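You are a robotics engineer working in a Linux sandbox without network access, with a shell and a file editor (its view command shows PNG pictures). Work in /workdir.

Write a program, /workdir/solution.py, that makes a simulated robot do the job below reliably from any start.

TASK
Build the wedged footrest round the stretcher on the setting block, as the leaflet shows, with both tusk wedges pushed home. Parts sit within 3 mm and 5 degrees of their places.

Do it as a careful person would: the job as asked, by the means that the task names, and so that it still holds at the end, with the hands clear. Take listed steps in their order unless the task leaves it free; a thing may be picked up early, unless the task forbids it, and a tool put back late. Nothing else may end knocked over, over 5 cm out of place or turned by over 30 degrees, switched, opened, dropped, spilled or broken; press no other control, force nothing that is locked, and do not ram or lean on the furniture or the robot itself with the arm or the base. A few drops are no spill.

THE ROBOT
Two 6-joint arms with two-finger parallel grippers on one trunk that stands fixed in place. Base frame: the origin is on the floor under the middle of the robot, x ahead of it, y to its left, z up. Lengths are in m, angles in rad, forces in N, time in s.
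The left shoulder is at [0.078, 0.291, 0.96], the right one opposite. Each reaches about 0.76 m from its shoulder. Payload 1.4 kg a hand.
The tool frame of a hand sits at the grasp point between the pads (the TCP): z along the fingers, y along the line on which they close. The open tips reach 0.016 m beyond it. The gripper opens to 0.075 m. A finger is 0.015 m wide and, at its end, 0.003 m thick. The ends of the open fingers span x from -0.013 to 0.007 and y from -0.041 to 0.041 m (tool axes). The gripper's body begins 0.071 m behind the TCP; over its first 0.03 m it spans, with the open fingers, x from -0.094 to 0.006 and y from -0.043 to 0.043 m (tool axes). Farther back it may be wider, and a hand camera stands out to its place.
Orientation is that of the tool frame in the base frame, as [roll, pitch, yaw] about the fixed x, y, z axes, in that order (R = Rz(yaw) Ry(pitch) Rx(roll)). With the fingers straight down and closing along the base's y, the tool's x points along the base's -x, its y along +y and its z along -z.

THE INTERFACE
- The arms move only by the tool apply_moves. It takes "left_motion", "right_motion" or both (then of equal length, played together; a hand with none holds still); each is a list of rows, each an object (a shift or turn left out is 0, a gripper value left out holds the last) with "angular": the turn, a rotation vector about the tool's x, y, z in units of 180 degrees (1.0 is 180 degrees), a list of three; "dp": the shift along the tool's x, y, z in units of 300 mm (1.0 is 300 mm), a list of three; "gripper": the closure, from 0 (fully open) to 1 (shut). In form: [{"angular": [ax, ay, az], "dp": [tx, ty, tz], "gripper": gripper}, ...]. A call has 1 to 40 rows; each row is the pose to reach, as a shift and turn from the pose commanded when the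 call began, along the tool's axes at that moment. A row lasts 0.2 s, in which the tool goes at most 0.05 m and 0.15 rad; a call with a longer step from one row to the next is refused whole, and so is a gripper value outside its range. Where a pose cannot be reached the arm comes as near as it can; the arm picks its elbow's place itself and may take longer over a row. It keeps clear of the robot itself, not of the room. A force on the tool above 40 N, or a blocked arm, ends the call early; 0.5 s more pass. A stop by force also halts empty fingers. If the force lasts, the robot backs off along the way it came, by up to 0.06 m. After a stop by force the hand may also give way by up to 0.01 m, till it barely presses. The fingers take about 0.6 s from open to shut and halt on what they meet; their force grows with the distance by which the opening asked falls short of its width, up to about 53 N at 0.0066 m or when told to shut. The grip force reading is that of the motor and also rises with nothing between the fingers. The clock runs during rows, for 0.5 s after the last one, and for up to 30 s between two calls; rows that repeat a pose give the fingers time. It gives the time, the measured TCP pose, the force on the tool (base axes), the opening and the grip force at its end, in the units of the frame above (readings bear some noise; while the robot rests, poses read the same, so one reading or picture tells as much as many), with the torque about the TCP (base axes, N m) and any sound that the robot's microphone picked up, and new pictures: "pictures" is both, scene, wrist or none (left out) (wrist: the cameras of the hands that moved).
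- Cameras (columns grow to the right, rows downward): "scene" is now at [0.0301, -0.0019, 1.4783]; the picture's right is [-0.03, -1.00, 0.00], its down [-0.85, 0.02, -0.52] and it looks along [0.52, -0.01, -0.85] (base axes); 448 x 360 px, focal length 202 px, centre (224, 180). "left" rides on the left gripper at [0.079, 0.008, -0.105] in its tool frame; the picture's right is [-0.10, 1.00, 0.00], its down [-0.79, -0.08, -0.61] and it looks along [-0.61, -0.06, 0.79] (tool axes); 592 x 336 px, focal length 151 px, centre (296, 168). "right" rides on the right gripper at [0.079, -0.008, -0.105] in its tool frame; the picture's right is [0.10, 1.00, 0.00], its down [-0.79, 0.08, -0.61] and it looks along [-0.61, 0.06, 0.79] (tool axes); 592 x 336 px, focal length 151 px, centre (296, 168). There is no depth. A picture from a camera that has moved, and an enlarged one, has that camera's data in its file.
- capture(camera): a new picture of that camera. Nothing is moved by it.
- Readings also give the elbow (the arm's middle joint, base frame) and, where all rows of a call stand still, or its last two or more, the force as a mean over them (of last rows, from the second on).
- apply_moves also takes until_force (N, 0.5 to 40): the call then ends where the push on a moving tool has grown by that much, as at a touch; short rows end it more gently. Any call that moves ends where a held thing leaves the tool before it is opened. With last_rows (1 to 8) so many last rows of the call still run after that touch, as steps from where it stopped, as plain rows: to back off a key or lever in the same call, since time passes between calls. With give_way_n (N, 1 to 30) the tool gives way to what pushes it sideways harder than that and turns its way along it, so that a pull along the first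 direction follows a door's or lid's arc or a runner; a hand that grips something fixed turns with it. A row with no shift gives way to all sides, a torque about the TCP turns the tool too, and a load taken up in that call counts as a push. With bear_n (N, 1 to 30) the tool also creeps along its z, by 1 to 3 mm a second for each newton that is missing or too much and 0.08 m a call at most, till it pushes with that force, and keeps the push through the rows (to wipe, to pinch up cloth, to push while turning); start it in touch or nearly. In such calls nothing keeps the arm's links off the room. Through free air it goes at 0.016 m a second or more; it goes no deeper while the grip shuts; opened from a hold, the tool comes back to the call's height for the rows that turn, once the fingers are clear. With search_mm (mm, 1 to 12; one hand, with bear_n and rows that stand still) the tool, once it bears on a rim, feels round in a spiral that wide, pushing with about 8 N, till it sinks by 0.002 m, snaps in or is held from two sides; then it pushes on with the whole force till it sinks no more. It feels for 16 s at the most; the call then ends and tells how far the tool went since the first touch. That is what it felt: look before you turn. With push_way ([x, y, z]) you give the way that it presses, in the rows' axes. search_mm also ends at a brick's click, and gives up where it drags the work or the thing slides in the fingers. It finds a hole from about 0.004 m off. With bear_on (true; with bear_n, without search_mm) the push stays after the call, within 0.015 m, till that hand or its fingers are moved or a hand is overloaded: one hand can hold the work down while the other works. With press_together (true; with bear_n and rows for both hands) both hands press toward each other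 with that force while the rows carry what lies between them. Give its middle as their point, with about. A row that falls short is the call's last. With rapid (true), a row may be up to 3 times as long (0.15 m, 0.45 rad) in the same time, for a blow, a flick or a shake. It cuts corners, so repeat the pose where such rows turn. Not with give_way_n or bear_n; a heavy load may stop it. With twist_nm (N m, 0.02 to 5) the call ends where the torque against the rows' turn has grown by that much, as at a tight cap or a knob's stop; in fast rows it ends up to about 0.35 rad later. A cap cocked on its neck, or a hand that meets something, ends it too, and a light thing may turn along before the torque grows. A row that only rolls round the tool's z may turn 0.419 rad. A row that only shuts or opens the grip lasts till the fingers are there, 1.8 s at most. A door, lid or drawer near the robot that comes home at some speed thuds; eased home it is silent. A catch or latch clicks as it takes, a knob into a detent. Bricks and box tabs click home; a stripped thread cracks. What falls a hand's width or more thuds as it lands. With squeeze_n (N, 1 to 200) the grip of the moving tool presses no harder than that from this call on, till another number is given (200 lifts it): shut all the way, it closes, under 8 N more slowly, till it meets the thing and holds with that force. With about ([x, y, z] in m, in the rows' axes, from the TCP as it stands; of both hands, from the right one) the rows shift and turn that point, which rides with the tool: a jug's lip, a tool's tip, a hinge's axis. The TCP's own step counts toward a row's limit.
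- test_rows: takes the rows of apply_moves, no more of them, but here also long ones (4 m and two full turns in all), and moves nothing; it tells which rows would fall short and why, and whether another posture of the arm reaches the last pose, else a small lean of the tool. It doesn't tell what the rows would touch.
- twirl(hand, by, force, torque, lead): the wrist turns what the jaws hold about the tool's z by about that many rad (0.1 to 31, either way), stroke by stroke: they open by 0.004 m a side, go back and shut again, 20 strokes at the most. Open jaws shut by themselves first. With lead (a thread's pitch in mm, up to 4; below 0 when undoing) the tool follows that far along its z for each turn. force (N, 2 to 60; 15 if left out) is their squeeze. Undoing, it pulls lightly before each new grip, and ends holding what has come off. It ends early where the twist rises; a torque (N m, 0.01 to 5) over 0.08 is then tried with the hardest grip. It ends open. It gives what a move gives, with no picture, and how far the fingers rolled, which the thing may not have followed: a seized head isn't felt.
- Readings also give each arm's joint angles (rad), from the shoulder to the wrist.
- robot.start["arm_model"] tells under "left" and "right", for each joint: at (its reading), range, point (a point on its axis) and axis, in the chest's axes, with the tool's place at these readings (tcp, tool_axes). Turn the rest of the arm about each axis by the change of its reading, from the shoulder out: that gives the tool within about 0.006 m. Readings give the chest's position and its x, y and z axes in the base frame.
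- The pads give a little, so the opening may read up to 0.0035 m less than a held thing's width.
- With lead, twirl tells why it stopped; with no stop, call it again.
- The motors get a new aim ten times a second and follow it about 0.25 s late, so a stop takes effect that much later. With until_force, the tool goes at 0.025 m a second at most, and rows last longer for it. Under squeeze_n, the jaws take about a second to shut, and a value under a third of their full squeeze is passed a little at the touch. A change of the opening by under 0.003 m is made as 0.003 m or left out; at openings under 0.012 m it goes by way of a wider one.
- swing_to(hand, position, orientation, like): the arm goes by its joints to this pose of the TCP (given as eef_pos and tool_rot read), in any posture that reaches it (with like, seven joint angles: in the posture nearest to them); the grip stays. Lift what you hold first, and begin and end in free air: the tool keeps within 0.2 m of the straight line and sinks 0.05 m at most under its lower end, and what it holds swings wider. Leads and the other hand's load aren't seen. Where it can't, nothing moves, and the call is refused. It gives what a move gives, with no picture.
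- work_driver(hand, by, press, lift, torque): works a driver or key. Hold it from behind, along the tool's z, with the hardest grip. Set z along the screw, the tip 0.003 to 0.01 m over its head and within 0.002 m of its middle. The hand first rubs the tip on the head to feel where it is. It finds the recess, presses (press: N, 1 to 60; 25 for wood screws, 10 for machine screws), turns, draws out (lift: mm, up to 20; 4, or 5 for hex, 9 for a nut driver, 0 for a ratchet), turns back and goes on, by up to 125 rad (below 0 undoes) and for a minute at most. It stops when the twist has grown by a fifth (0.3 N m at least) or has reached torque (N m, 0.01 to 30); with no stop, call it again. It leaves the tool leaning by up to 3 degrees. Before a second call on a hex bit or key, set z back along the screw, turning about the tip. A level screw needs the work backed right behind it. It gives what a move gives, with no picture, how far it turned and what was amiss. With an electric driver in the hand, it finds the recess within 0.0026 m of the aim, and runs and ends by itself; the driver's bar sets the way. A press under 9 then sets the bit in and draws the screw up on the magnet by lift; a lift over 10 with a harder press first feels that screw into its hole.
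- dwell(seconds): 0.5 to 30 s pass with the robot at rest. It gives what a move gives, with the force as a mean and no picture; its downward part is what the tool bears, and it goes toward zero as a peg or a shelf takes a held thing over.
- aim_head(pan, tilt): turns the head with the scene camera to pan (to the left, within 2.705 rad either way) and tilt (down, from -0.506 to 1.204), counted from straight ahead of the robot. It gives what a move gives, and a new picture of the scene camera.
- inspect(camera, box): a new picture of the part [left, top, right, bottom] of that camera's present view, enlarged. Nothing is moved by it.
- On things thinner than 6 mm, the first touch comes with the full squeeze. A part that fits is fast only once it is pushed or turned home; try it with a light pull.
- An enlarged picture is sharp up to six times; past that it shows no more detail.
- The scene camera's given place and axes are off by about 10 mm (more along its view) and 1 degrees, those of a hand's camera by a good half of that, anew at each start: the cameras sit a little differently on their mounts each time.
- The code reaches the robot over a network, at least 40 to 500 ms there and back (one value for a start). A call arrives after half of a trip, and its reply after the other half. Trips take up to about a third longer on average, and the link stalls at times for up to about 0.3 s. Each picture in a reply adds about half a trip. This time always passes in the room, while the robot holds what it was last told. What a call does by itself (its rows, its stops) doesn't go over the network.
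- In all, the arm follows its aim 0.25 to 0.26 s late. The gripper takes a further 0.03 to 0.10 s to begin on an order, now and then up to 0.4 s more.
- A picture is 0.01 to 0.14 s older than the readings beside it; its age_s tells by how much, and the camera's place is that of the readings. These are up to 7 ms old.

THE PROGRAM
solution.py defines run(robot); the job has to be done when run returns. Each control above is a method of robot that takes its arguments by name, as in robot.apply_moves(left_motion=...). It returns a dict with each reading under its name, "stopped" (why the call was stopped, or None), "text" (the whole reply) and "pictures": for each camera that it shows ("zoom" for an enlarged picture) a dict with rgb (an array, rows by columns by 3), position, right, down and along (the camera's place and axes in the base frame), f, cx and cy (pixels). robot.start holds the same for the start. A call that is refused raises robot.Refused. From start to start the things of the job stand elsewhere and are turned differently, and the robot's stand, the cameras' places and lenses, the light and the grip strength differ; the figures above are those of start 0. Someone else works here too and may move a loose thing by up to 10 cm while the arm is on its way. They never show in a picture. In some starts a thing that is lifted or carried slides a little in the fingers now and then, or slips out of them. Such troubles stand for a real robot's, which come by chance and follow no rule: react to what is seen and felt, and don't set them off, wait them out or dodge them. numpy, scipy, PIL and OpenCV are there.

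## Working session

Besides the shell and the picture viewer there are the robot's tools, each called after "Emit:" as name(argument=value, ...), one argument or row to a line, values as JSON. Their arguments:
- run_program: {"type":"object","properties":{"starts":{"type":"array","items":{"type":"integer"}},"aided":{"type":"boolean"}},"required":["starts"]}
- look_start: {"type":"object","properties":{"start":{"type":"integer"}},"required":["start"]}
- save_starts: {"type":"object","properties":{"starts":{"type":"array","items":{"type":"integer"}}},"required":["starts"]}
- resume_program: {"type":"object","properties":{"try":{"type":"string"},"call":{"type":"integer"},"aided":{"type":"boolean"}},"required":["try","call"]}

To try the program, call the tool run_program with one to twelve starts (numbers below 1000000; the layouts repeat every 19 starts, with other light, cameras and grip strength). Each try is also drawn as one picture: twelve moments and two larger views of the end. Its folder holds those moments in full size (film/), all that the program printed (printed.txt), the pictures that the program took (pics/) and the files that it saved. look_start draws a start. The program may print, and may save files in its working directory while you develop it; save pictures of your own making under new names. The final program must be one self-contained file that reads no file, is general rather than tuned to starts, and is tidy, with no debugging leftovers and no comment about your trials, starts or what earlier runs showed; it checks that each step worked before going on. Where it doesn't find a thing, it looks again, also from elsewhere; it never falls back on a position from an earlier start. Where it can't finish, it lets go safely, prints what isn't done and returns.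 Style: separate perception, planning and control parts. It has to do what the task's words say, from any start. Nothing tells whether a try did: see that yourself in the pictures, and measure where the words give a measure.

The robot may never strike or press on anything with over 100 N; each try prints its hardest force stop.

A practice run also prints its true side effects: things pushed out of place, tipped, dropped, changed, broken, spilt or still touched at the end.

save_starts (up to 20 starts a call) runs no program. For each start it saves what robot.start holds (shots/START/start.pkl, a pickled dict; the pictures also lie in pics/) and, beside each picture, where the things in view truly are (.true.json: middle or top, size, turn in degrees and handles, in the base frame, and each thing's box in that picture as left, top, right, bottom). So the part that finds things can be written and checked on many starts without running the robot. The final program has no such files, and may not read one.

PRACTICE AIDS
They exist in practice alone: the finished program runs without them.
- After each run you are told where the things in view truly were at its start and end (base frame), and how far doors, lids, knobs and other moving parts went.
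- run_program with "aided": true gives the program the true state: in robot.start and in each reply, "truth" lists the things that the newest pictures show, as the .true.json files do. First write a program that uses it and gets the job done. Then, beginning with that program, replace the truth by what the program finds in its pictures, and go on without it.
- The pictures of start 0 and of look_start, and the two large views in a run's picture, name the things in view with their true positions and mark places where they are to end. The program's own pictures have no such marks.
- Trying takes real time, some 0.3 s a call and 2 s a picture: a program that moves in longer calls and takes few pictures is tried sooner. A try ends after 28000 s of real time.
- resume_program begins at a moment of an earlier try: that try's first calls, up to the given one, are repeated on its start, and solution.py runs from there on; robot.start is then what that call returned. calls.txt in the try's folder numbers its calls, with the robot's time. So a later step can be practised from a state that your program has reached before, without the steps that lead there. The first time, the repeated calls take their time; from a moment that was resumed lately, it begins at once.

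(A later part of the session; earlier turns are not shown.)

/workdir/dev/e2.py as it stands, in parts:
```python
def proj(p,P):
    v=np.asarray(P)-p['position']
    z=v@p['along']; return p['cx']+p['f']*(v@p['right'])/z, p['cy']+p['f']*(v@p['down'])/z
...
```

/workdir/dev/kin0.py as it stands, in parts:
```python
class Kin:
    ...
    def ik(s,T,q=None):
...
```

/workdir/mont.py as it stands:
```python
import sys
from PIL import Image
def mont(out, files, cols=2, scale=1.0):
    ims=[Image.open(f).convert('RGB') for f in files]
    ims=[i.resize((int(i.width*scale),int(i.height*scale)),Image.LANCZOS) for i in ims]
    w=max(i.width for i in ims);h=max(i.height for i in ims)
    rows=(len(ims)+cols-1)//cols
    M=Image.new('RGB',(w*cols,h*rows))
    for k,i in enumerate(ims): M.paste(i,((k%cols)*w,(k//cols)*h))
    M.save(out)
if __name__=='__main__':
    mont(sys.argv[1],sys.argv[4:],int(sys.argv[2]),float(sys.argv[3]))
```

```bash
cd /workdir; cut -c1-250 runs/004_start0/printed.txt | grep -v -E "^(left_|right_|chest|head)" | head -70; python3 - <<'EOF'
import pickle
L=pickle.load(open('runs/004_start0/log.pkl','rb'))
for e in L:
    t=e['r']['text'].split('\n')
    x=[l for l in t if not l.startswith(('left_','right_','chest','head','clock','left joints','right joints','taken'))]
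    if x: print(e['n'],e['name'],x)
EOF
```

```text
1 right t 2.4 cmd [ 0.25 -0.2   1.  ] err mm [-0.8 -2.3  1.2] deg [-0.28  0.3  -0.11] F [-1.3, -2.1, -2.1] w 0.0751 
2 left t 4.7 cmd [0.512 0.18  0.93 ] err mm [-1.7 -1.3  2. ] deg [-0.09 -0.   -0.04] F [-5.6, 0.9, -1.2] w 0.0751 
3 left t 6.4 cmd [0.512 0.18  0.84 ] err mm [ 0.5 -2.8  3.8] deg [-0.06 -0.35 -0.16] F [-2.4, 1.4, 0.8] w 0.0751 
6 left t 9.1 cmd [0.512 0.18  0.84 ] err mm [ 1.  -0.7  2.4] deg [-0.23 -0.24  0.13] F [1.3, -0.6, 1.1] w 0.0196 
   truth {'name': 'leg board', 'centre': [0.512, 0.179, 0.8], 'size': [0.02, 0.136, 0.12], 'yaw': -86.0, 'tilt': 1, 'foot_top_z': [0.74, 0.86]}
   truth {'name': 'leg board', 'centre': [0.6, -0.232, 0.8], 'size': [0.02, 0.136, 0.12], 'yaw': -74.0, 'tilt': 0, 'foot_top_z': [0.74, 0.86]}
clock: 9.1
left joints allow a turn about the tool's z of: [2.443, -1.745]
7 left t 10.7 cmd [0.512 0.18  0.96 ] err mm [-3.  1. -8.] deg [0.13 0.93 0.06] F [-4.2, 1.1, -3.3] w 0.0196 
   truth {'name': 'leg board', 'centre': [0.508, 0.181, 0.91], 'size': [0.02, 0.136, 0.12], 'yaw': -86.0, 'tilt': 2, 'foot_top_z': [0.848, 0.971]}
   truth {'name': 'leg board', 'centre': [0.6, -0.232, 0.8], 'size': [0.02, 0.136, 0.12], 'yaw': -74.0, 'tilt': 0, 'foot_top_z': [0.74, 0.86]}
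8 left t 12.8 cmd [0.38 0.08 0.94] err mm [-2.   0.9 -6.7] deg [ 0.36  1.09 -0.19] F [-1.8, 2.5, -1.5] w 0.0196 
   truth {'name': 'leg board', 'centre': [0.378, 0.083, 0.89], 'size': [0.02, 0.136, 0.12], 'yaw': -91.0, 'tilt': 2, 'foot_top_z': [0.829, 0.951]}
   truth {'name': 'leg board', 'centre': [0.6, -0.232, 0.8], 'size': [0.02, 0.136, 0.12], 'yaw': -74.0, 'tilt': 0, 'foot_top_z': [0.74, 0.86]}
9 right t 15.4 cmd [ 0.38 -0.05  0.95] err mm [-0.8 -2.6 -0.1] deg [-0.26  0.38 -0.54] F [-1.2, -0.9, 0.1] w 0.0751 
10 right t 16.8 cmd [0.38 0.   0.88] err mm [ 0.4 -2.   4.5] deg [-0.15 -0.49 -0.34] F [0.3, 0.8, 1.1] w 0.0751 
   truth {'name': 'leg board', 'centre': [0.378, 0.083, 0.89], 'size': [0.02, 0.136, 0.12], 'yaw': -91.0, 'tilt': 2, 'foot_top_z': [0.829, 0.951]}
   truth {'name': 'leg board', 'centre': [0.6, -0.232, 0.8], 'size': [0.02, 0.136, 0.12], 'yaw': -74.0, 'tilt': 0, 'foot_top_z': [0.74, 0.86]}
17 right t 19.5 cmd [0.32 0.   0.93] err mm [ 44.7  -4.4 -39.5] deg [10.26 -2.97 18.28] F [-1.3, -1.3, -0.6] w 0.0751 
21 right t 21.8 cmd [ 0.3  -0.1   0.95] err mm [ 75.7  -2.7 -56.1] deg [10.5  -3.45 18.11] F [2.1, 1.0, 0.0] w 0.0751 
22 left t 23.7 cmd [0.512 0.18  0.96 ] err mm [-1.4  0.2 -3.5] deg [0.33 0.43 0.  ] F [-4.4, 0.8, -3.5] w 0.0196 
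23 left t 25.2 cmd [0.512 0.18  0.85 ] err mm [0.2 0.4 1. ] deg [ 0.25 -0.09 -0.04] F [0.8, -0.9, 0.2] w 0.02 
24 left t 26.4 cmd [0.512 0.18  0.84 ] err mm [0.5 0.4 6.9] deg [ 0.22 -0.38  0.06] F [-0.9, -1.3, 3.0] w 0.0196 
   truth {'name': 'leg board', 'centre': [0.507, 0.181, 0.8], 'size': [0.02, 0.136, 0.12], 'yaw': -87.0, 'tilt': 2, 'foot_top_z': [0.74, 0.861]}
   truth {'name': 'leg board', 'centre': [0.6, -0.232, 0.8], 'size': [0.02, 0.136, 0.12], 'yaw': -74.0, 'tilt': 0, 'foot_top_z': [0.74, 0.86]}
25 left t 28.7 cmd [0.512 0.18  0.84 ] err mm [-0.7  0.5  1.9] deg [ 0.09 -0.1   0.02] F [1.4, -0.4, -0.7] w 0.0747 
26 left t 30.2 cmd [0.512 0.18  0.93 ] err mm [-0.1  0.8 -4.8] deg [ 0.27  0.42 -0.02] F [-0.1, -0.4, -1.1] w 0.0747 
27 left t 31.8 cmd [0.52 0.08 0.93] err mm [ 0.4 -1.5  3.1] deg [-0.09 -0.17 -0.12] F [-6.8, 3.1, -2.6] w 0.0747 
28 left t 33.1 cmd [0.53 0.07 0.85] err mm [0.7 0.6 3.6] deg [-0.09 -0.11 -0.07] F [1.3, 0.4, 1.5] w 0.0747 
32 left t 35.2 cmd [0.52 0.08 0.93] err mm [-0.9 -0.4 -3.3] deg [0.19 0.4  0.1 ] F [3.2, -1.3, 0.1] w 0.0747 
33 left t 36.9 cmd [0.395 0.027 0.88 ] err mm [ 0.7 -0.6 -2.2] deg [ 0.19  0.09 -0.09] F [4.6, -3.2, 0.3] w 0.0377 
34 left t 38.0 cmd [0.395 0.027 0.83 ] err mm [ 0.1 -0.7  2.7] deg [-0.14 -0.43 -0.2 ] F [1.3, -0.8, 0.7] w 0.0377 
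38 left t 40.2 cmd [0.395 0.027 0.8  ] err mm [1.1 0.9 3.3] deg [-0.14 -0.43  0.09] F [3.4, -2.6, -0.7] w 0.0377 
39 left t 42.0 cmd [0.395 0.027 0.8  ] err mm [-0.1  0.5  1.8] deg [ 0.06 -0.22 -0.03] F [0.5, -0.2, 1.4] w 0.0141 
   truth {'name': 'tusk wedge', 'centre': [0.394, 0.027, 0.777], 'size': [0.016, 0.012, 0.064], 'yaw': -83.0, 'tilt': 2, 'foot_top_z': [0.745, 0.809]}
   truth {'name': 'tusk wedge', 'centre': [0.43, -0.194, 0.777], 'size': [0.016, 0.012, 0.064], 'yaw': -81.0, 'tilt': 0, 'foot_top_z': [0.745, 0.809]}
40 left t 43.7 cmd [0.395 0.027 0.92 ] err mm [-0.8  2.6 -3.8] deg [ 0.24  0.15 -0.03] F [-3.7, 2.0, -1.7] w 0.0141 
   truth {'name': 'tusk wedge', 'centre': [0.394, 0.028, 0.891], 'size': [0.016, 0.012, 0.064], 'yaw': -83.0, 'tilt': 2, 'foot_top_z': [0.859, 0.923]}
   truth {'name': 'tusk wedge', 'centre': [0.43, -0.193, 0.777], 'size': [0.016, 0.012, 0.064], 'yaw': -80.0, 'tilt': 0, 'foot_top_z': [0.745, 0.809]}
43 right t 46.0 cmd [ 0.38 -0.05  0.9 ] err mm [ 53.6  19.6 -43.2] deg [ 9.89 -2.08 18.19] F [-2.7, -3.6, 1.0] w 0.0751 
46 left t 48.4 cmd [0.395 0.027 0.92 ] err mm [7.3 7.4 2.9] deg [ 0.55 -1.48 17.17] F [-0.6, 4.8, -0.5] w 0.0141 
49 left t 49.9 cmd [0.395 0.027 0.92 ] err mm [7.  7.5 2.8] deg [ 0.1  -1.57 57.17] F [-0.3, 3.7, -0.1] w 0.0141 
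52 right t 51.9 cmd [ 0.3  -0.1   0.95] err mm [ 76.1  -1.5 -53.9] deg [11.12 -3.29 18.39] F [0.5, 1.9, -0.7] w 0.0751 
53 left t 55.0 cmd [0.35 0.2  0.95] err mm [-119.4 -111.3   -0.4] deg [ 0.02  0.01 55.73] F [1.2, -0.8, 0.4] w 0.0137 
54 right t 57.3 cmd [ 0.409 -0.059  0.86 ] err mm [ 59.1  44.3 -37.9] deg [10.83 -3.85 18.46] F [-6.2, -2.9, -0.3] w 0.03 
58 right t 60.4 cmd [ 0.409 -0.059  0.785] err mm [62.  52.9 -4.6] deg [ 9.9  -3.2  17.39] F [-7.5, -6.7, 9.6] w 0.03 
59 right t 62.3 cmd [ 0.409 -0.059  0.785] err mm [ 61.6  51.5 -11.3] deg [ 9.45 -2.93 17.29] F [-0.8, -2.3, 8.9] w 0.0 
   truth {'name': 'walnut peg', 'centre': [0.4, -0.015, 0.766], 'size': [0.01, 0.01, 0.04], 'yaw': -80.0, 'tilt': 0, 'foot_top_z': [0.746, 0.786]}
   truth {'name': 'walnut peg', 'centre': [0.407, -0.058, 0.766], 'size': [0.01, 0.01, 0.04], 'yaw': -80.0, 'tilt': 0, 'foot_top_z': [0.746, 0.786]}
   truth {'name': 'walnut peg', 'centre': [0.415, -0.101, 0.766], 'size': [0.01, 0.01, 0.04], 'yaw': -80.0, 'tilt': 0, 'foot_top_z': [0.746, 0.786]}
   truth {'name': 'walnut peg', 'centre': [0.422, -0.145, 0.766], 'size': [0.01, 0.01, 0.04], 'yaw': -80.0, 'tilt': 0, 'foot_top_z': [0.746, 0.786]}
60 right t 63.9 cmd [ 0.409 -0.059  0.9  ] err mm [ 58.1  38.4 -37.1] deg [10.41 -3.53 18.12] F [-3.6, -1.9, -1.4] w 0.0 
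   truth {'name': 'walnut peg', 'centre': [0.4, -0.015, 0.766], 'size': [0.01, 0.01, 0.04], 'yaw': -80.0, 'tilt': 0, 'foot_top_z': [0.746, 0.786]}
   truth {'name': 'walnut peg', 'centre': [0.407, -0.058, 0.766], 'size': [0.01, 0.01, 0.04], 'yaw': -80.0, 'tilt': 0, 'foot_top_z': [0.746, 0.786]}
   truth {'name': 'walnut peg', 'centre': [0.415, -0.101, 0.766], 'size': [0.01, 0.01, 0.04], 'yaw': -80.0, 'tilt': 0, 'foot_top_z': [0.746, 0.786]}
   truth {'name': 'walnut peg', 'centre': [0.422, -0.145, 0.766], 'size': [0.01, 0.01, 0.04], 'yaw': -80.0, 'tilt': 0, 'foot_top_z': [0.746, 0.786]}
63 left t 67.4 cmd [0.37 0.03 0.92] err mm [  7.8 -20.   -1.1] deg [ 0.31  0.43 55.92] F [-1.3, 0.4, 0.8] w 0.0137 
5 inspect ['3.00 times; it has an f, cx and cy of its own']
12 inspect ['2.20 times; it has an f, cx and cy of its own']
14 inspect ['5.00 times; it has an f, cx and cy of its own']
15 inspect ['5.00 times; it has an f, cx and cy of its own']
16 inspect ['5.00 times; it has an f, cx and cy of its own']
17 apply_moves ['right hand out of reach, approached as far as the arm can: row 2 (row 2: the arm would meet the other arm; short by 0.011 m and 0.07 rad)']
19 inspect ['5.00 times; it has an f, cx and cy of its own']
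20 inspect ['5.00 times; it has an f, cx and cy of its own']
30 inspect ['5.00 times; it has an f, cx and cy of its own']
31 inspect ['5.00 times; it has an f, cx and cy of its own']
36 inspect ['6.00 times; it has an f, cx and cy of its own']
37 inspect ['6.00 times; it has an f, cx and cy of its own']
42 inspect ['5.00 times; it has an f, cx and cy of its own']
45 inspect ['5.00 times; it has an f, cx and cy of its own']
46 apply_moves ['left hand out of reach, approached as far as the arm can: row 6 (row 6: the arm would meet the other arm; short by 0.0 m and 0.052 rad)']
48 inspect ['5.00 times; it has an f, cx and cy of its own']
49 apply_moves ['left hand out of reach, approached as far as the arm can: row 1 (row 1: the arm would meet the other arm; short by 0.001 m and 0.122 rad)']
51 inspect ['5.00 times; it has an f, cx and cy of its own']
56 inspect ['6.00 times; it has an f, cx and cy of its own']
57 inspect ['6.00 times; it has an f, cx and cy of its own']
62 inspect ['6.00 times; it has an f, cx and cy of its own']
65 inspect ['6.00 times; it has an f, cx and cy of its own']
```

View /workdir/runs/004_start0/film.png

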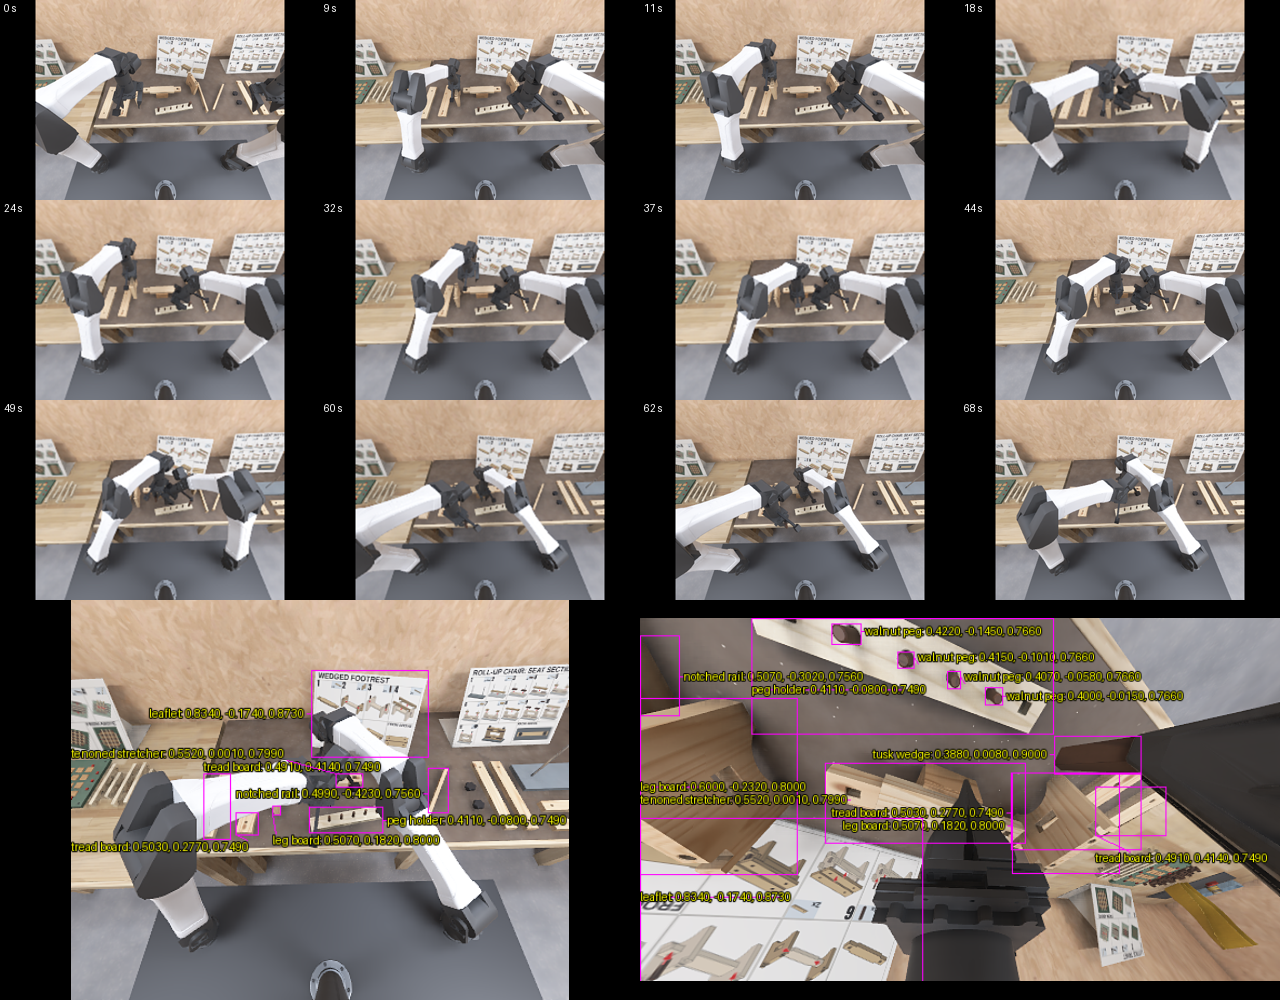

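```bash
cd /workdir; R=runs/004_start0/pics; ls $R | grep png | tr '\n' ' '; python3 mont.py v/a.png 3 1.05 $(ls $R/*zoom.png)
```

```text
000_left.png 000_right.png 000_scene.png 005_left.png 006_zoom.png 007_left.png 007_scene.png 008_left.png 008_scene.png 009_left.png 009_scene.png 012_right.png 013_zoom.png 014_right.png 015_zoom.png 016_zoom.png 018_zoom.png 020_right.png 021_zoom.png 022_zoom.png 027_left.png 027_scene.png 033_left.png 034_zoom.png 035_zoom.png 040_left.png 041_zoom.png 042_zoom.png 044_left.png 044_scene.png 045_left.png 045_scene.png 046_left.png 047_zoom.png 049_right.png 050_zoom.png 052_right.png 053_zoom.png 056_right.png 057_zoom.png 062_right.png 063_zoom.png 064_zoom.png 067_right.png 067_scene.png 068_right.png 068_scene.png 069_right.png 070_zoom.png 072_left.png 073_zoom.png 
```

View /workdir/v/a.png

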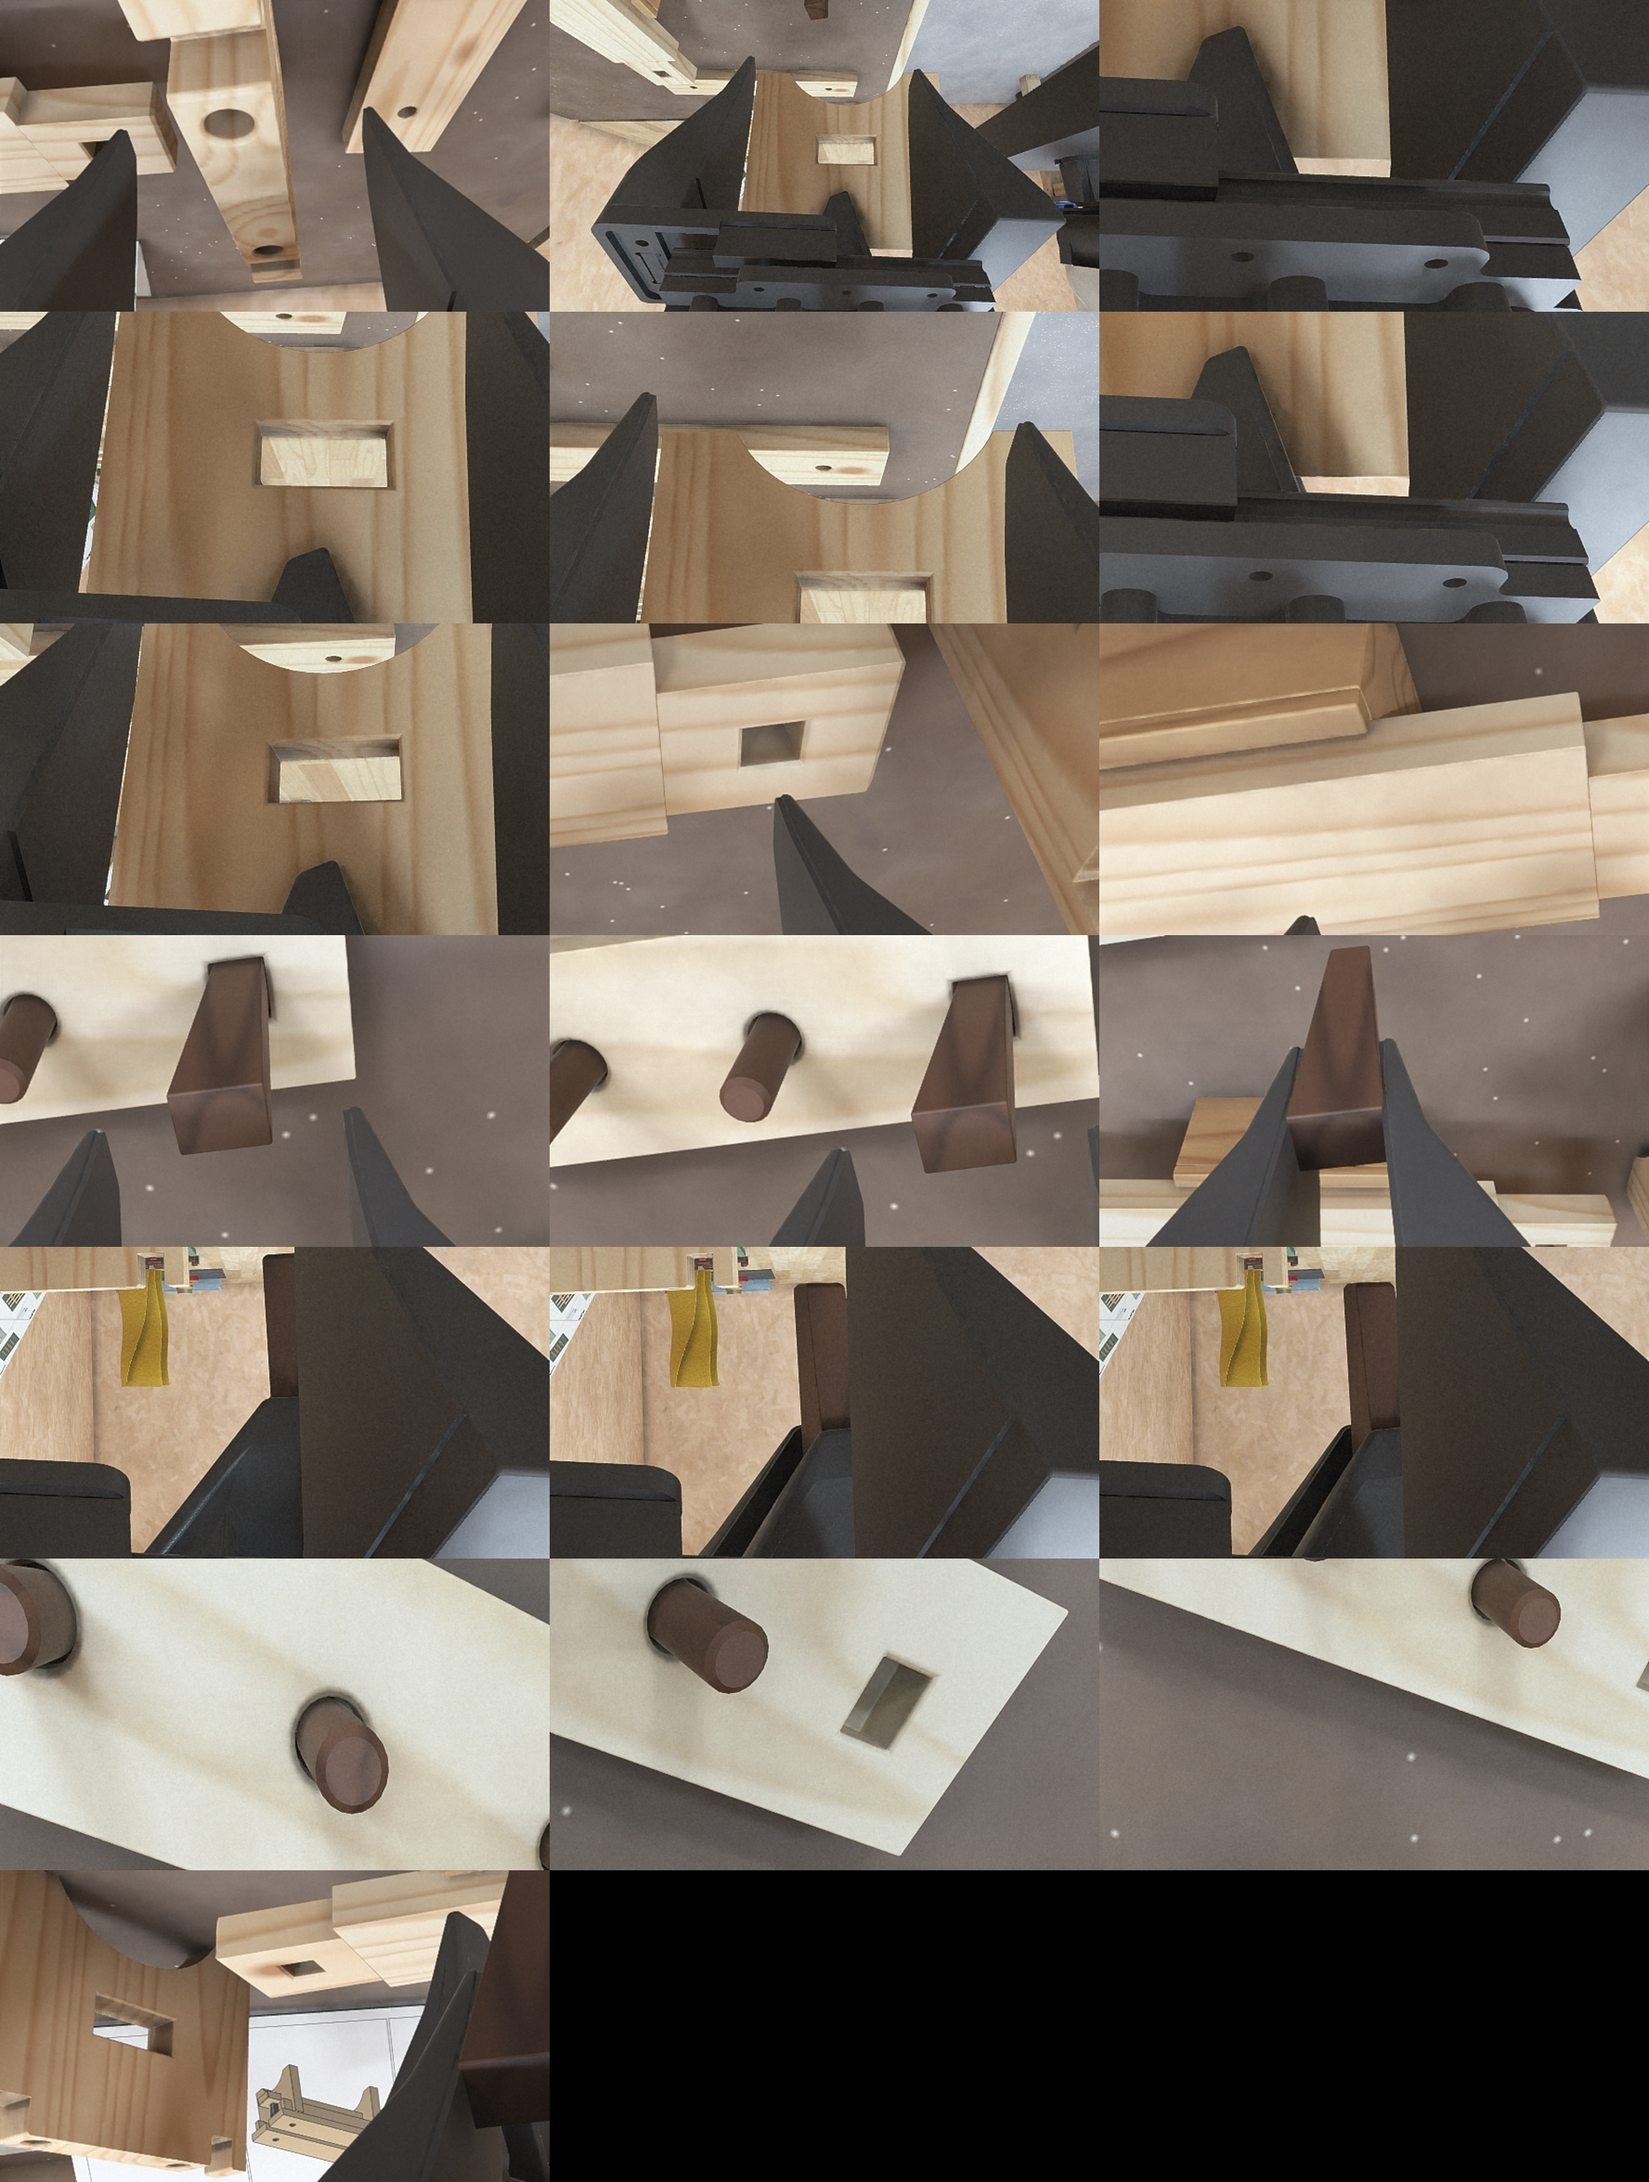

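```bash
cd /workdir/dev; cat > t2.py <<'EOF'
exec(open('base0.py').read());exec(open('kin0.py').read())
L=pickle.load(open('../runs/003_start0/log.pkl','rb'))
st=L[0]['r']
K={h:Kin(st,h) for h in('left','right')}
Q=[]
for e in L:
    r=e['r']
    if 'left_eef_pos' in r and 9<=e['n']<=45:
        q=np.array(r['left_joint angles'])[K['left'].idx]
        qc=K['left'].ik(e['cmd']['left'],q)[0]
        print(e['n'],q,np.round(qc,4),np.round((q-qc)*1e3,1), r['left_wrist_force'])
for f in('003','004'):
  for e in pickle.load(open(f'../runs/{f}_start0/log.pkl','rb')):
    r=e['r']
    if 'left_eef_pos' in r: Q+=[np.array(r[h+'_joint angles'])[K[h].idx] for h in K]
Q=np.array(Q)
for j in range(6):
    v=np.unique(Q[:,j]); s=np.linspace(0.0015,0.004,25001)
    c=np.abs(np.exp(2j*np.pi*v[None]/s[:,None]).mean(1)); c[np.abs(s-0.002)<2e-5]=0
    print(j,s[c.argmax()],c.max())
EOF
python3 t2.py
```

```text
9 [0.302 0.173 1.756 0.883 1.672 0.286] [0.2992 0.1703 1.7565 0.8802 1.6716 0.2819] [ 2.8  2.7 -0.5  2.8  0.4  4.1] [-1.7, 0.8, -1.0]
10 [0.3   0.178 1.751 0.883 1.672 0.286] [0.2983 0.1739 1.7523 0.8807 1.6713 0.281 ] [ 1.7  4.1 -1.3  2.3  0.7  5. ] [-0.6, -0.2, -0.6]
11 [0.3   0.178 1.751 0.881 1.672 0.286] [0.2975 0.1775 1.7481 0.8813 1.671  0.2802] [ 2.5  0.5  2.9 -0.3  1.   5.8] [-0.9, 0.4, -0.6]
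12 [0.3   0.178 1.747 0.883 1.672 0.284] [0.2966 0.1811 1.7438 0.8819 1.6707 0.2794] [ 3.4 -3.1  3.2  1.1  1.3  4.6] [-0.4, 0.1, -1.0]
13 [0.297 0.18  1.74  0.885 1.67  0.283] [0.2957 0.1847 1.7395 0.8825 1.6704 0.2786] [ 1.3 -4.7  0.5  2.5 -0.4  4.4] [-0.4, 0.1, -0.4]
14 [0.297 0.185 1.735 0.887 1.67  0.281] [0.2949 0.1882 1.7353 0.8831 1.6702 0.2778] [ 2.1 -3.2 -0.3  3.9 -0.2  3.2] [-1.9, 1.3, -0.8]
15 [0.298 0.187 1.735 0.885 1.672 0.283] [0.2941 0.1918 1.731  0.8837 1.6699 0.277 ] [ 3.9 -4.8  4.   1.3  2.1  6. ] [-1.4, 0.1, -0.3]
16 [0.295 0.185 1.735 0.885 1.67  0.281] [0.2949 0.1882 1.7353 0.8831 1.6702 0.2778] [ 0.1 -3.2 -0.3  1.9 -0.2  3.2] [1.5, -0.9, 1.0]
17 [0.297 0.185 1.74  0.885 1.67  0.281] [0.2958 0.1847 1.7395 0.8825 1.6705 0.2786] [ 1.2  0.3  0.5  2.5 -0.5  2.4] [-0.6, -0.2, 0.5]
18 [0.298 0.183 1.742 0.885 1.67  0.281] [0.2966 0.1811 1.7438 0.8819 1.6707 0.2794] [ 1.4  1.9 -1.8  3.1 -0.7  1.6] [1.4, -0.5, 1.0]
19 [0.297 0.182 1.747 0.885 1.67  0.281] [0.2975 0.1775 1.748  0.8813 1.671  0.2802] [-0.5  4.5 -1.   3.7 -1.   0.8] [1.3, -0.5, 0.5]
20 [0.297 0.182 1.747 0.885 1.67  0.281] [0.2983 0.1739 1.7523 0.8807 1.6713 0.281 ] [-1.3  8.1 -5.3  4.3 -1.3 -0. ] [-0.2, -0.2, 0.7]
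21 [0.298 0.176 1.752 0.883 1.67  0.281] [0.2992 0.1703 1.7565 0.8802 1.6716 0.2819] [-1.2  5.7 -4.5  2.8 -1.6 -0.9] [1.3, -2.0, 0.1]
22 [0.297 0.176 1.752 0.883 1.67  0.281] [0.2964 0.1692 1.7579 0.8796 1.6707 0.2792] [ 0.6  6.8 -5.9  3.4 -0.7  1.8] [1.0, -0.8, 0.0]
23 [0.293 0.176 1.756 0.881 1.67  0.279] [0.2935 0.168  1.7593 0.8791 1.6697 0.2765] [-0.5  8.  -3.3  1.9  0.3  2.5] [0.6, -0.4, 0.0]
24 [0.293 0.175 1.759 0.88  1.67  0.278] [0.2907 0.1668 1.7607 0.8787 1.6688 0.2738] [ 2.3  8.2 -1.7  1.3  1.2  4.2] [-0.8, -0.3, -1.9]
25 [0.288 0.175 1.759 0.88  1.67  0.274] [0.2879 0.1657 1.7621 0.8782 1.6679 0.2711] [ 0.1  9.3 -3.1  1.8  2.1  2.9] [0.5, -0.7, 0.0]
26 [0.288 0.171 1.761 0.88  1.67  0.274] [0.2851 0.1645 1.7634 0.8777 1.667  0.2685] [ 2.9  6.5 -2.4  2.3  3.   5.5] [0.5, -0.6, 1.2]
27 [0.284 0.171 1.761 0.88  1.67  0.271] [0.2822 0.1634 1.7648 0.8772 1.666  0.2658] [ 1.8  7.6 -3.8  2.8  4.   5.2] [1.0, -0.3, 0.1]
28 [0.284 0.171 1.761 0.88  1.67  0.271] [0.2851 0.1646 1.7634 0.8777 1.6669 0.2685] [-1.1  6.4 -2.4  2.3  3.1  2.5] [1.5, -0.1, -0.7]
29 [0.286 0.171 1.761 0.88  1.67  0.271] [0.2879 0.1657 1.7621 0.8782 1.6678 0.2711] [-1.9  5.3 -1.1  1.8  2.2 -0.1] [0.0, 0.6, -0.4]
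30 [0.288 0.171 1.761 0.88  1.67  0.272] [0.2907 0.1668 1.7607 0.8787 1.6688 0.2738] [-2.7  4.2  0.3  1.3  1.2 -1.8] [0.3, 0.7, -0.1]
31 [0.29  0.171 1.761 0.88  1.67  0.274] [0.2935 0.168  1.7593 0.8792 1.6697 0.2765] [-3.5  3.   1.7  0.8  0.3 -2.5] [0.9, 0.0, -0.5]
32 [0.291 0.171 1.761 0.88  1.67  0.274] [0.2964 0.1691 1.7579 0.8797 1.6706 0.2792] [-5.4  1.9  3.1  0.3 -0.6 -5.2] [0.4, -1.0, -0.1]
33 [0.297 0.171 1.761 0.88  1.67  0.279] [0.2992 0.1703 1.7565 0.8802 1.6716 0.2819] [-2.2  0.7  4.5 -0.2 -1.6 -2.9] [0.9, 0.3, -0.5]
34 [0.297 0.171 1.761 0.88  1.67  0.279] [0.2992 0.1699 1.753  0.8841 1.6716 0.2819] [-2.2  1.1  8.  -4.1 -1.6 -2.9] [0.0, -0.5, -0.4]
35 [0.297 0.171 1.754 0.883 1.67  0.279] [0.2992 0.1695 1.7496 0.888  1.6716 0.2819] [-2.2  1.5  4.4 -5.  -1.6 -2.9] [0.1, 0.6, -0.2]
36 [0.297 0.171 1.754 0.883 1.67  0.279] [0.2992 0.1691 1.746  0.8919 1.6716 0.2819] [-2.2  1.9  8.  -8.9 -1.6 -2.9] [-0.9, -0.4, -0.6]
37 [0.295 0.171 1.752 0.887 1.67  0.279] [0.2992 0.1687 1.7425 0.8958 1.6716 0.2819] [-4.2  2.3  9.5 -8.8 -1.6 -2.9] [0.4, 0.2, -0.1]
38 [0.295 0.171 1.747 0.894 1.67  0.279] [0.2992 0.1683 1.7389 0.8997 1.6716 0.2819] [-4.2  2.7  8.1 -5.7 -1.6 -2.9] [-0.3, -0.5, -0.7]
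39 [0.297 0.171 1.744 0.899 1.67  0.279] [0.2992 0.168  1.7354 0.9037 1.6716 0.2819] [-2.2  3.   8.6 -4.7 -1.6 -2.9] [-0.9, 0.3, -1.4]
40 [0.297 0.171 1.744 0.897 1.67  0.279] [0.2992 0.1683 1.739  0.8997 1.6716 0.2819] [-2.2  2.7  5.  -2.7 -1.6 -2.9] [0.3, -0.1, -0.8]
41 [0.295 0.171 1.744 0.897 1.67  0.279] [0.2992 0.1687 1.7425 0.8958 1.6716 0.2819] [-4.2  2.3  1.5  1.2 -1.6 -2.9] [2.3, -1.1, -0.6]
42 [0.298 0.171 1.747 0.895 1.672 0.279] [0.2992 0.1691 1.746  0.8919 1.6716 0.2819] [-1.2  1.9  1.   3.1  0.4 -2.9] [1.3, 0.8, 1.4]
43 [0.293 0.169 1.749 0.892 1.67  0.279] [0.2992 0.1694 1.7495 0.888  1.6716 0.2819] [-6.2 -0.4 -0.5  4.  -1.6 -2.9] [3.1, -0.4, 0.8]
44 [0.295 0.171 1.756 0.887 1.67  0.279] [0.2992 0.1699 1.753  0.8841 1.6716 0.2819] [-4.2  1.1  3.   2.9 -1.6 -2.9] [0.5, -0.2, -0.2]
45 [0.297 0.169 1.759 0.88  1.67  0.279] [0.2992 0.1703 1.7565 0.8801 1.6716 0.2819] [-2.2 -1.3  2.5 -0.1 -1.6 -2.9] [3.6, -0.9, 1.5]
0 0.002342 0.574729058373901
1 0.0017451 0.5508775467721557
2 0.0023413 0.6475828691868046
3 0.0023412 0.47420953897476903
4 0.0017453 0.4918862361356146
5 0.0017457 0.5200612666189472
```

```bash
mkdir -p /workdir/src; cd /workdir/src; cat > a_math.py <<'EOF'
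"""Builds the wedged footrest round the stretcher on the setting block.

The file has four parts: geometry, perception (shapes fitted to picture edges), control (the
soft arms) and planning (grasps, ways and the steps of the leaflet).
"""
import itertools

import cv2
import numpy as np
from scipy.spatial import ConvexHull

# ======================================================================================
# Geometry
# ======================================================================================

MM = 1e-3
DEG = np.pi / 180
X, Y, Z = np.eye(3)


def rotation(vector):
    return cv2.Rodrigues(np.asarray(vector, float))[0]


def rotation_vector(matrix):
    skew = np.array([matrix[2, 1] - matrix[1, 2], matrix[0, 2] - matrix[2, 0], matrix[1, 0] - matrix[0, 1]]) / 2
    sine, cosine = np.linalg.norm(skew), (np.trace(matrix) - 1) / 2
    if cosine > -0.9:
        return skew * (np.arctan2(sine, cosine) / sine if sine > 1e-12 else 1.0)
    return cv2.Rodrigues(np.array(matrix))[0].ravel()


def pose(position=(0, 0, 0), turn=np.eye(3)):
    result = np.eye(4)
    result[:3, :3], result[:3, 3] = turn, position
    return result


def inverse(frame):
    return pose(-frame[:3, :3].T @ frame[:3, 3], frame[:3, :3].T)


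def apply(frame, points):
    return np.asarray(points, float) @ frame[:3, :3].T + frame[:3, 3]


def shifted(frame, shift):
    return pose(frame[:3, 3] + shift, frame[:3, :3])


def stepped(frame, step):
    """The frame shifted by step[:3] and turned about its own origin by step[3:], in outer axes."""
    return pose(frame[:3, 3] + step[:3], rotation(step[3:]) @ frame[:3, :3])


def difference(frame, start):
    """The step that leads from start to frame."""
    return np.r_[frame[:3, 3] - start[:3, 3], rotation_vector(frame[:3, :3] @ start[:3, :3].T)]


def turned_about(frame, point, vector):
    turn = rotation(vector)
    return pose(point + turn @ (frame[:3, 3] - point), turn @ frame[:3, :3])


def unit(vector):
    vector = np.asarray(vector, float)
    return vector / np.maximum(np.linalg.norm(vector, axis=-1, keepdims=True), 1e-12)


def squared(matrix):
    """The rotation nearest to a matrix of rounded numbers."""
    left, _, right = np.linalg.svd(matrix)
    return left @ right


def yaw_of(frame):
    return np.arctan2(frame[1, 0], frame[0, 0])


def wrapped(angle, period=2 * np.pi):
    return (angle + period / 2) % period - period / 2
EOF
cat > /workdir/dev/rect.py <<'EOF'
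import json,sys
exec(open('/workdir/src/a_math.py').read())
from scipy.optimize import least_squares
def load(path):
    d=json.load(open(path.replace('.png','.json')))
    d['rgb']=cv2.imread(path)[...,::-1].copy()
    d['T']=pose(d['position'],squared(np.array([d['right'],d['down'],d['along']]).T))
    return d
def proj(d,T,P):
    p=apply(inverse(T),P); return np.stack([d['cx']+d['f']*p[...,0]/p[...,2],d['cy']+d['f']*p[...,1]/p[...,2]],-1)
EOF
cd /workdir; python3 - <<'EOF'
from PIL import Image
R='runs/004_start0/pics/'
import mont
mont.mont('v/a.png',[R+'006_zoom.png',R+'034_zoom.png',R+'035_zoom.png',R+'073_zoom.png',R+'022_zoom.png',R+'047_zoom.png'],2,1.6)
EOF
```

```text
(no output)
```

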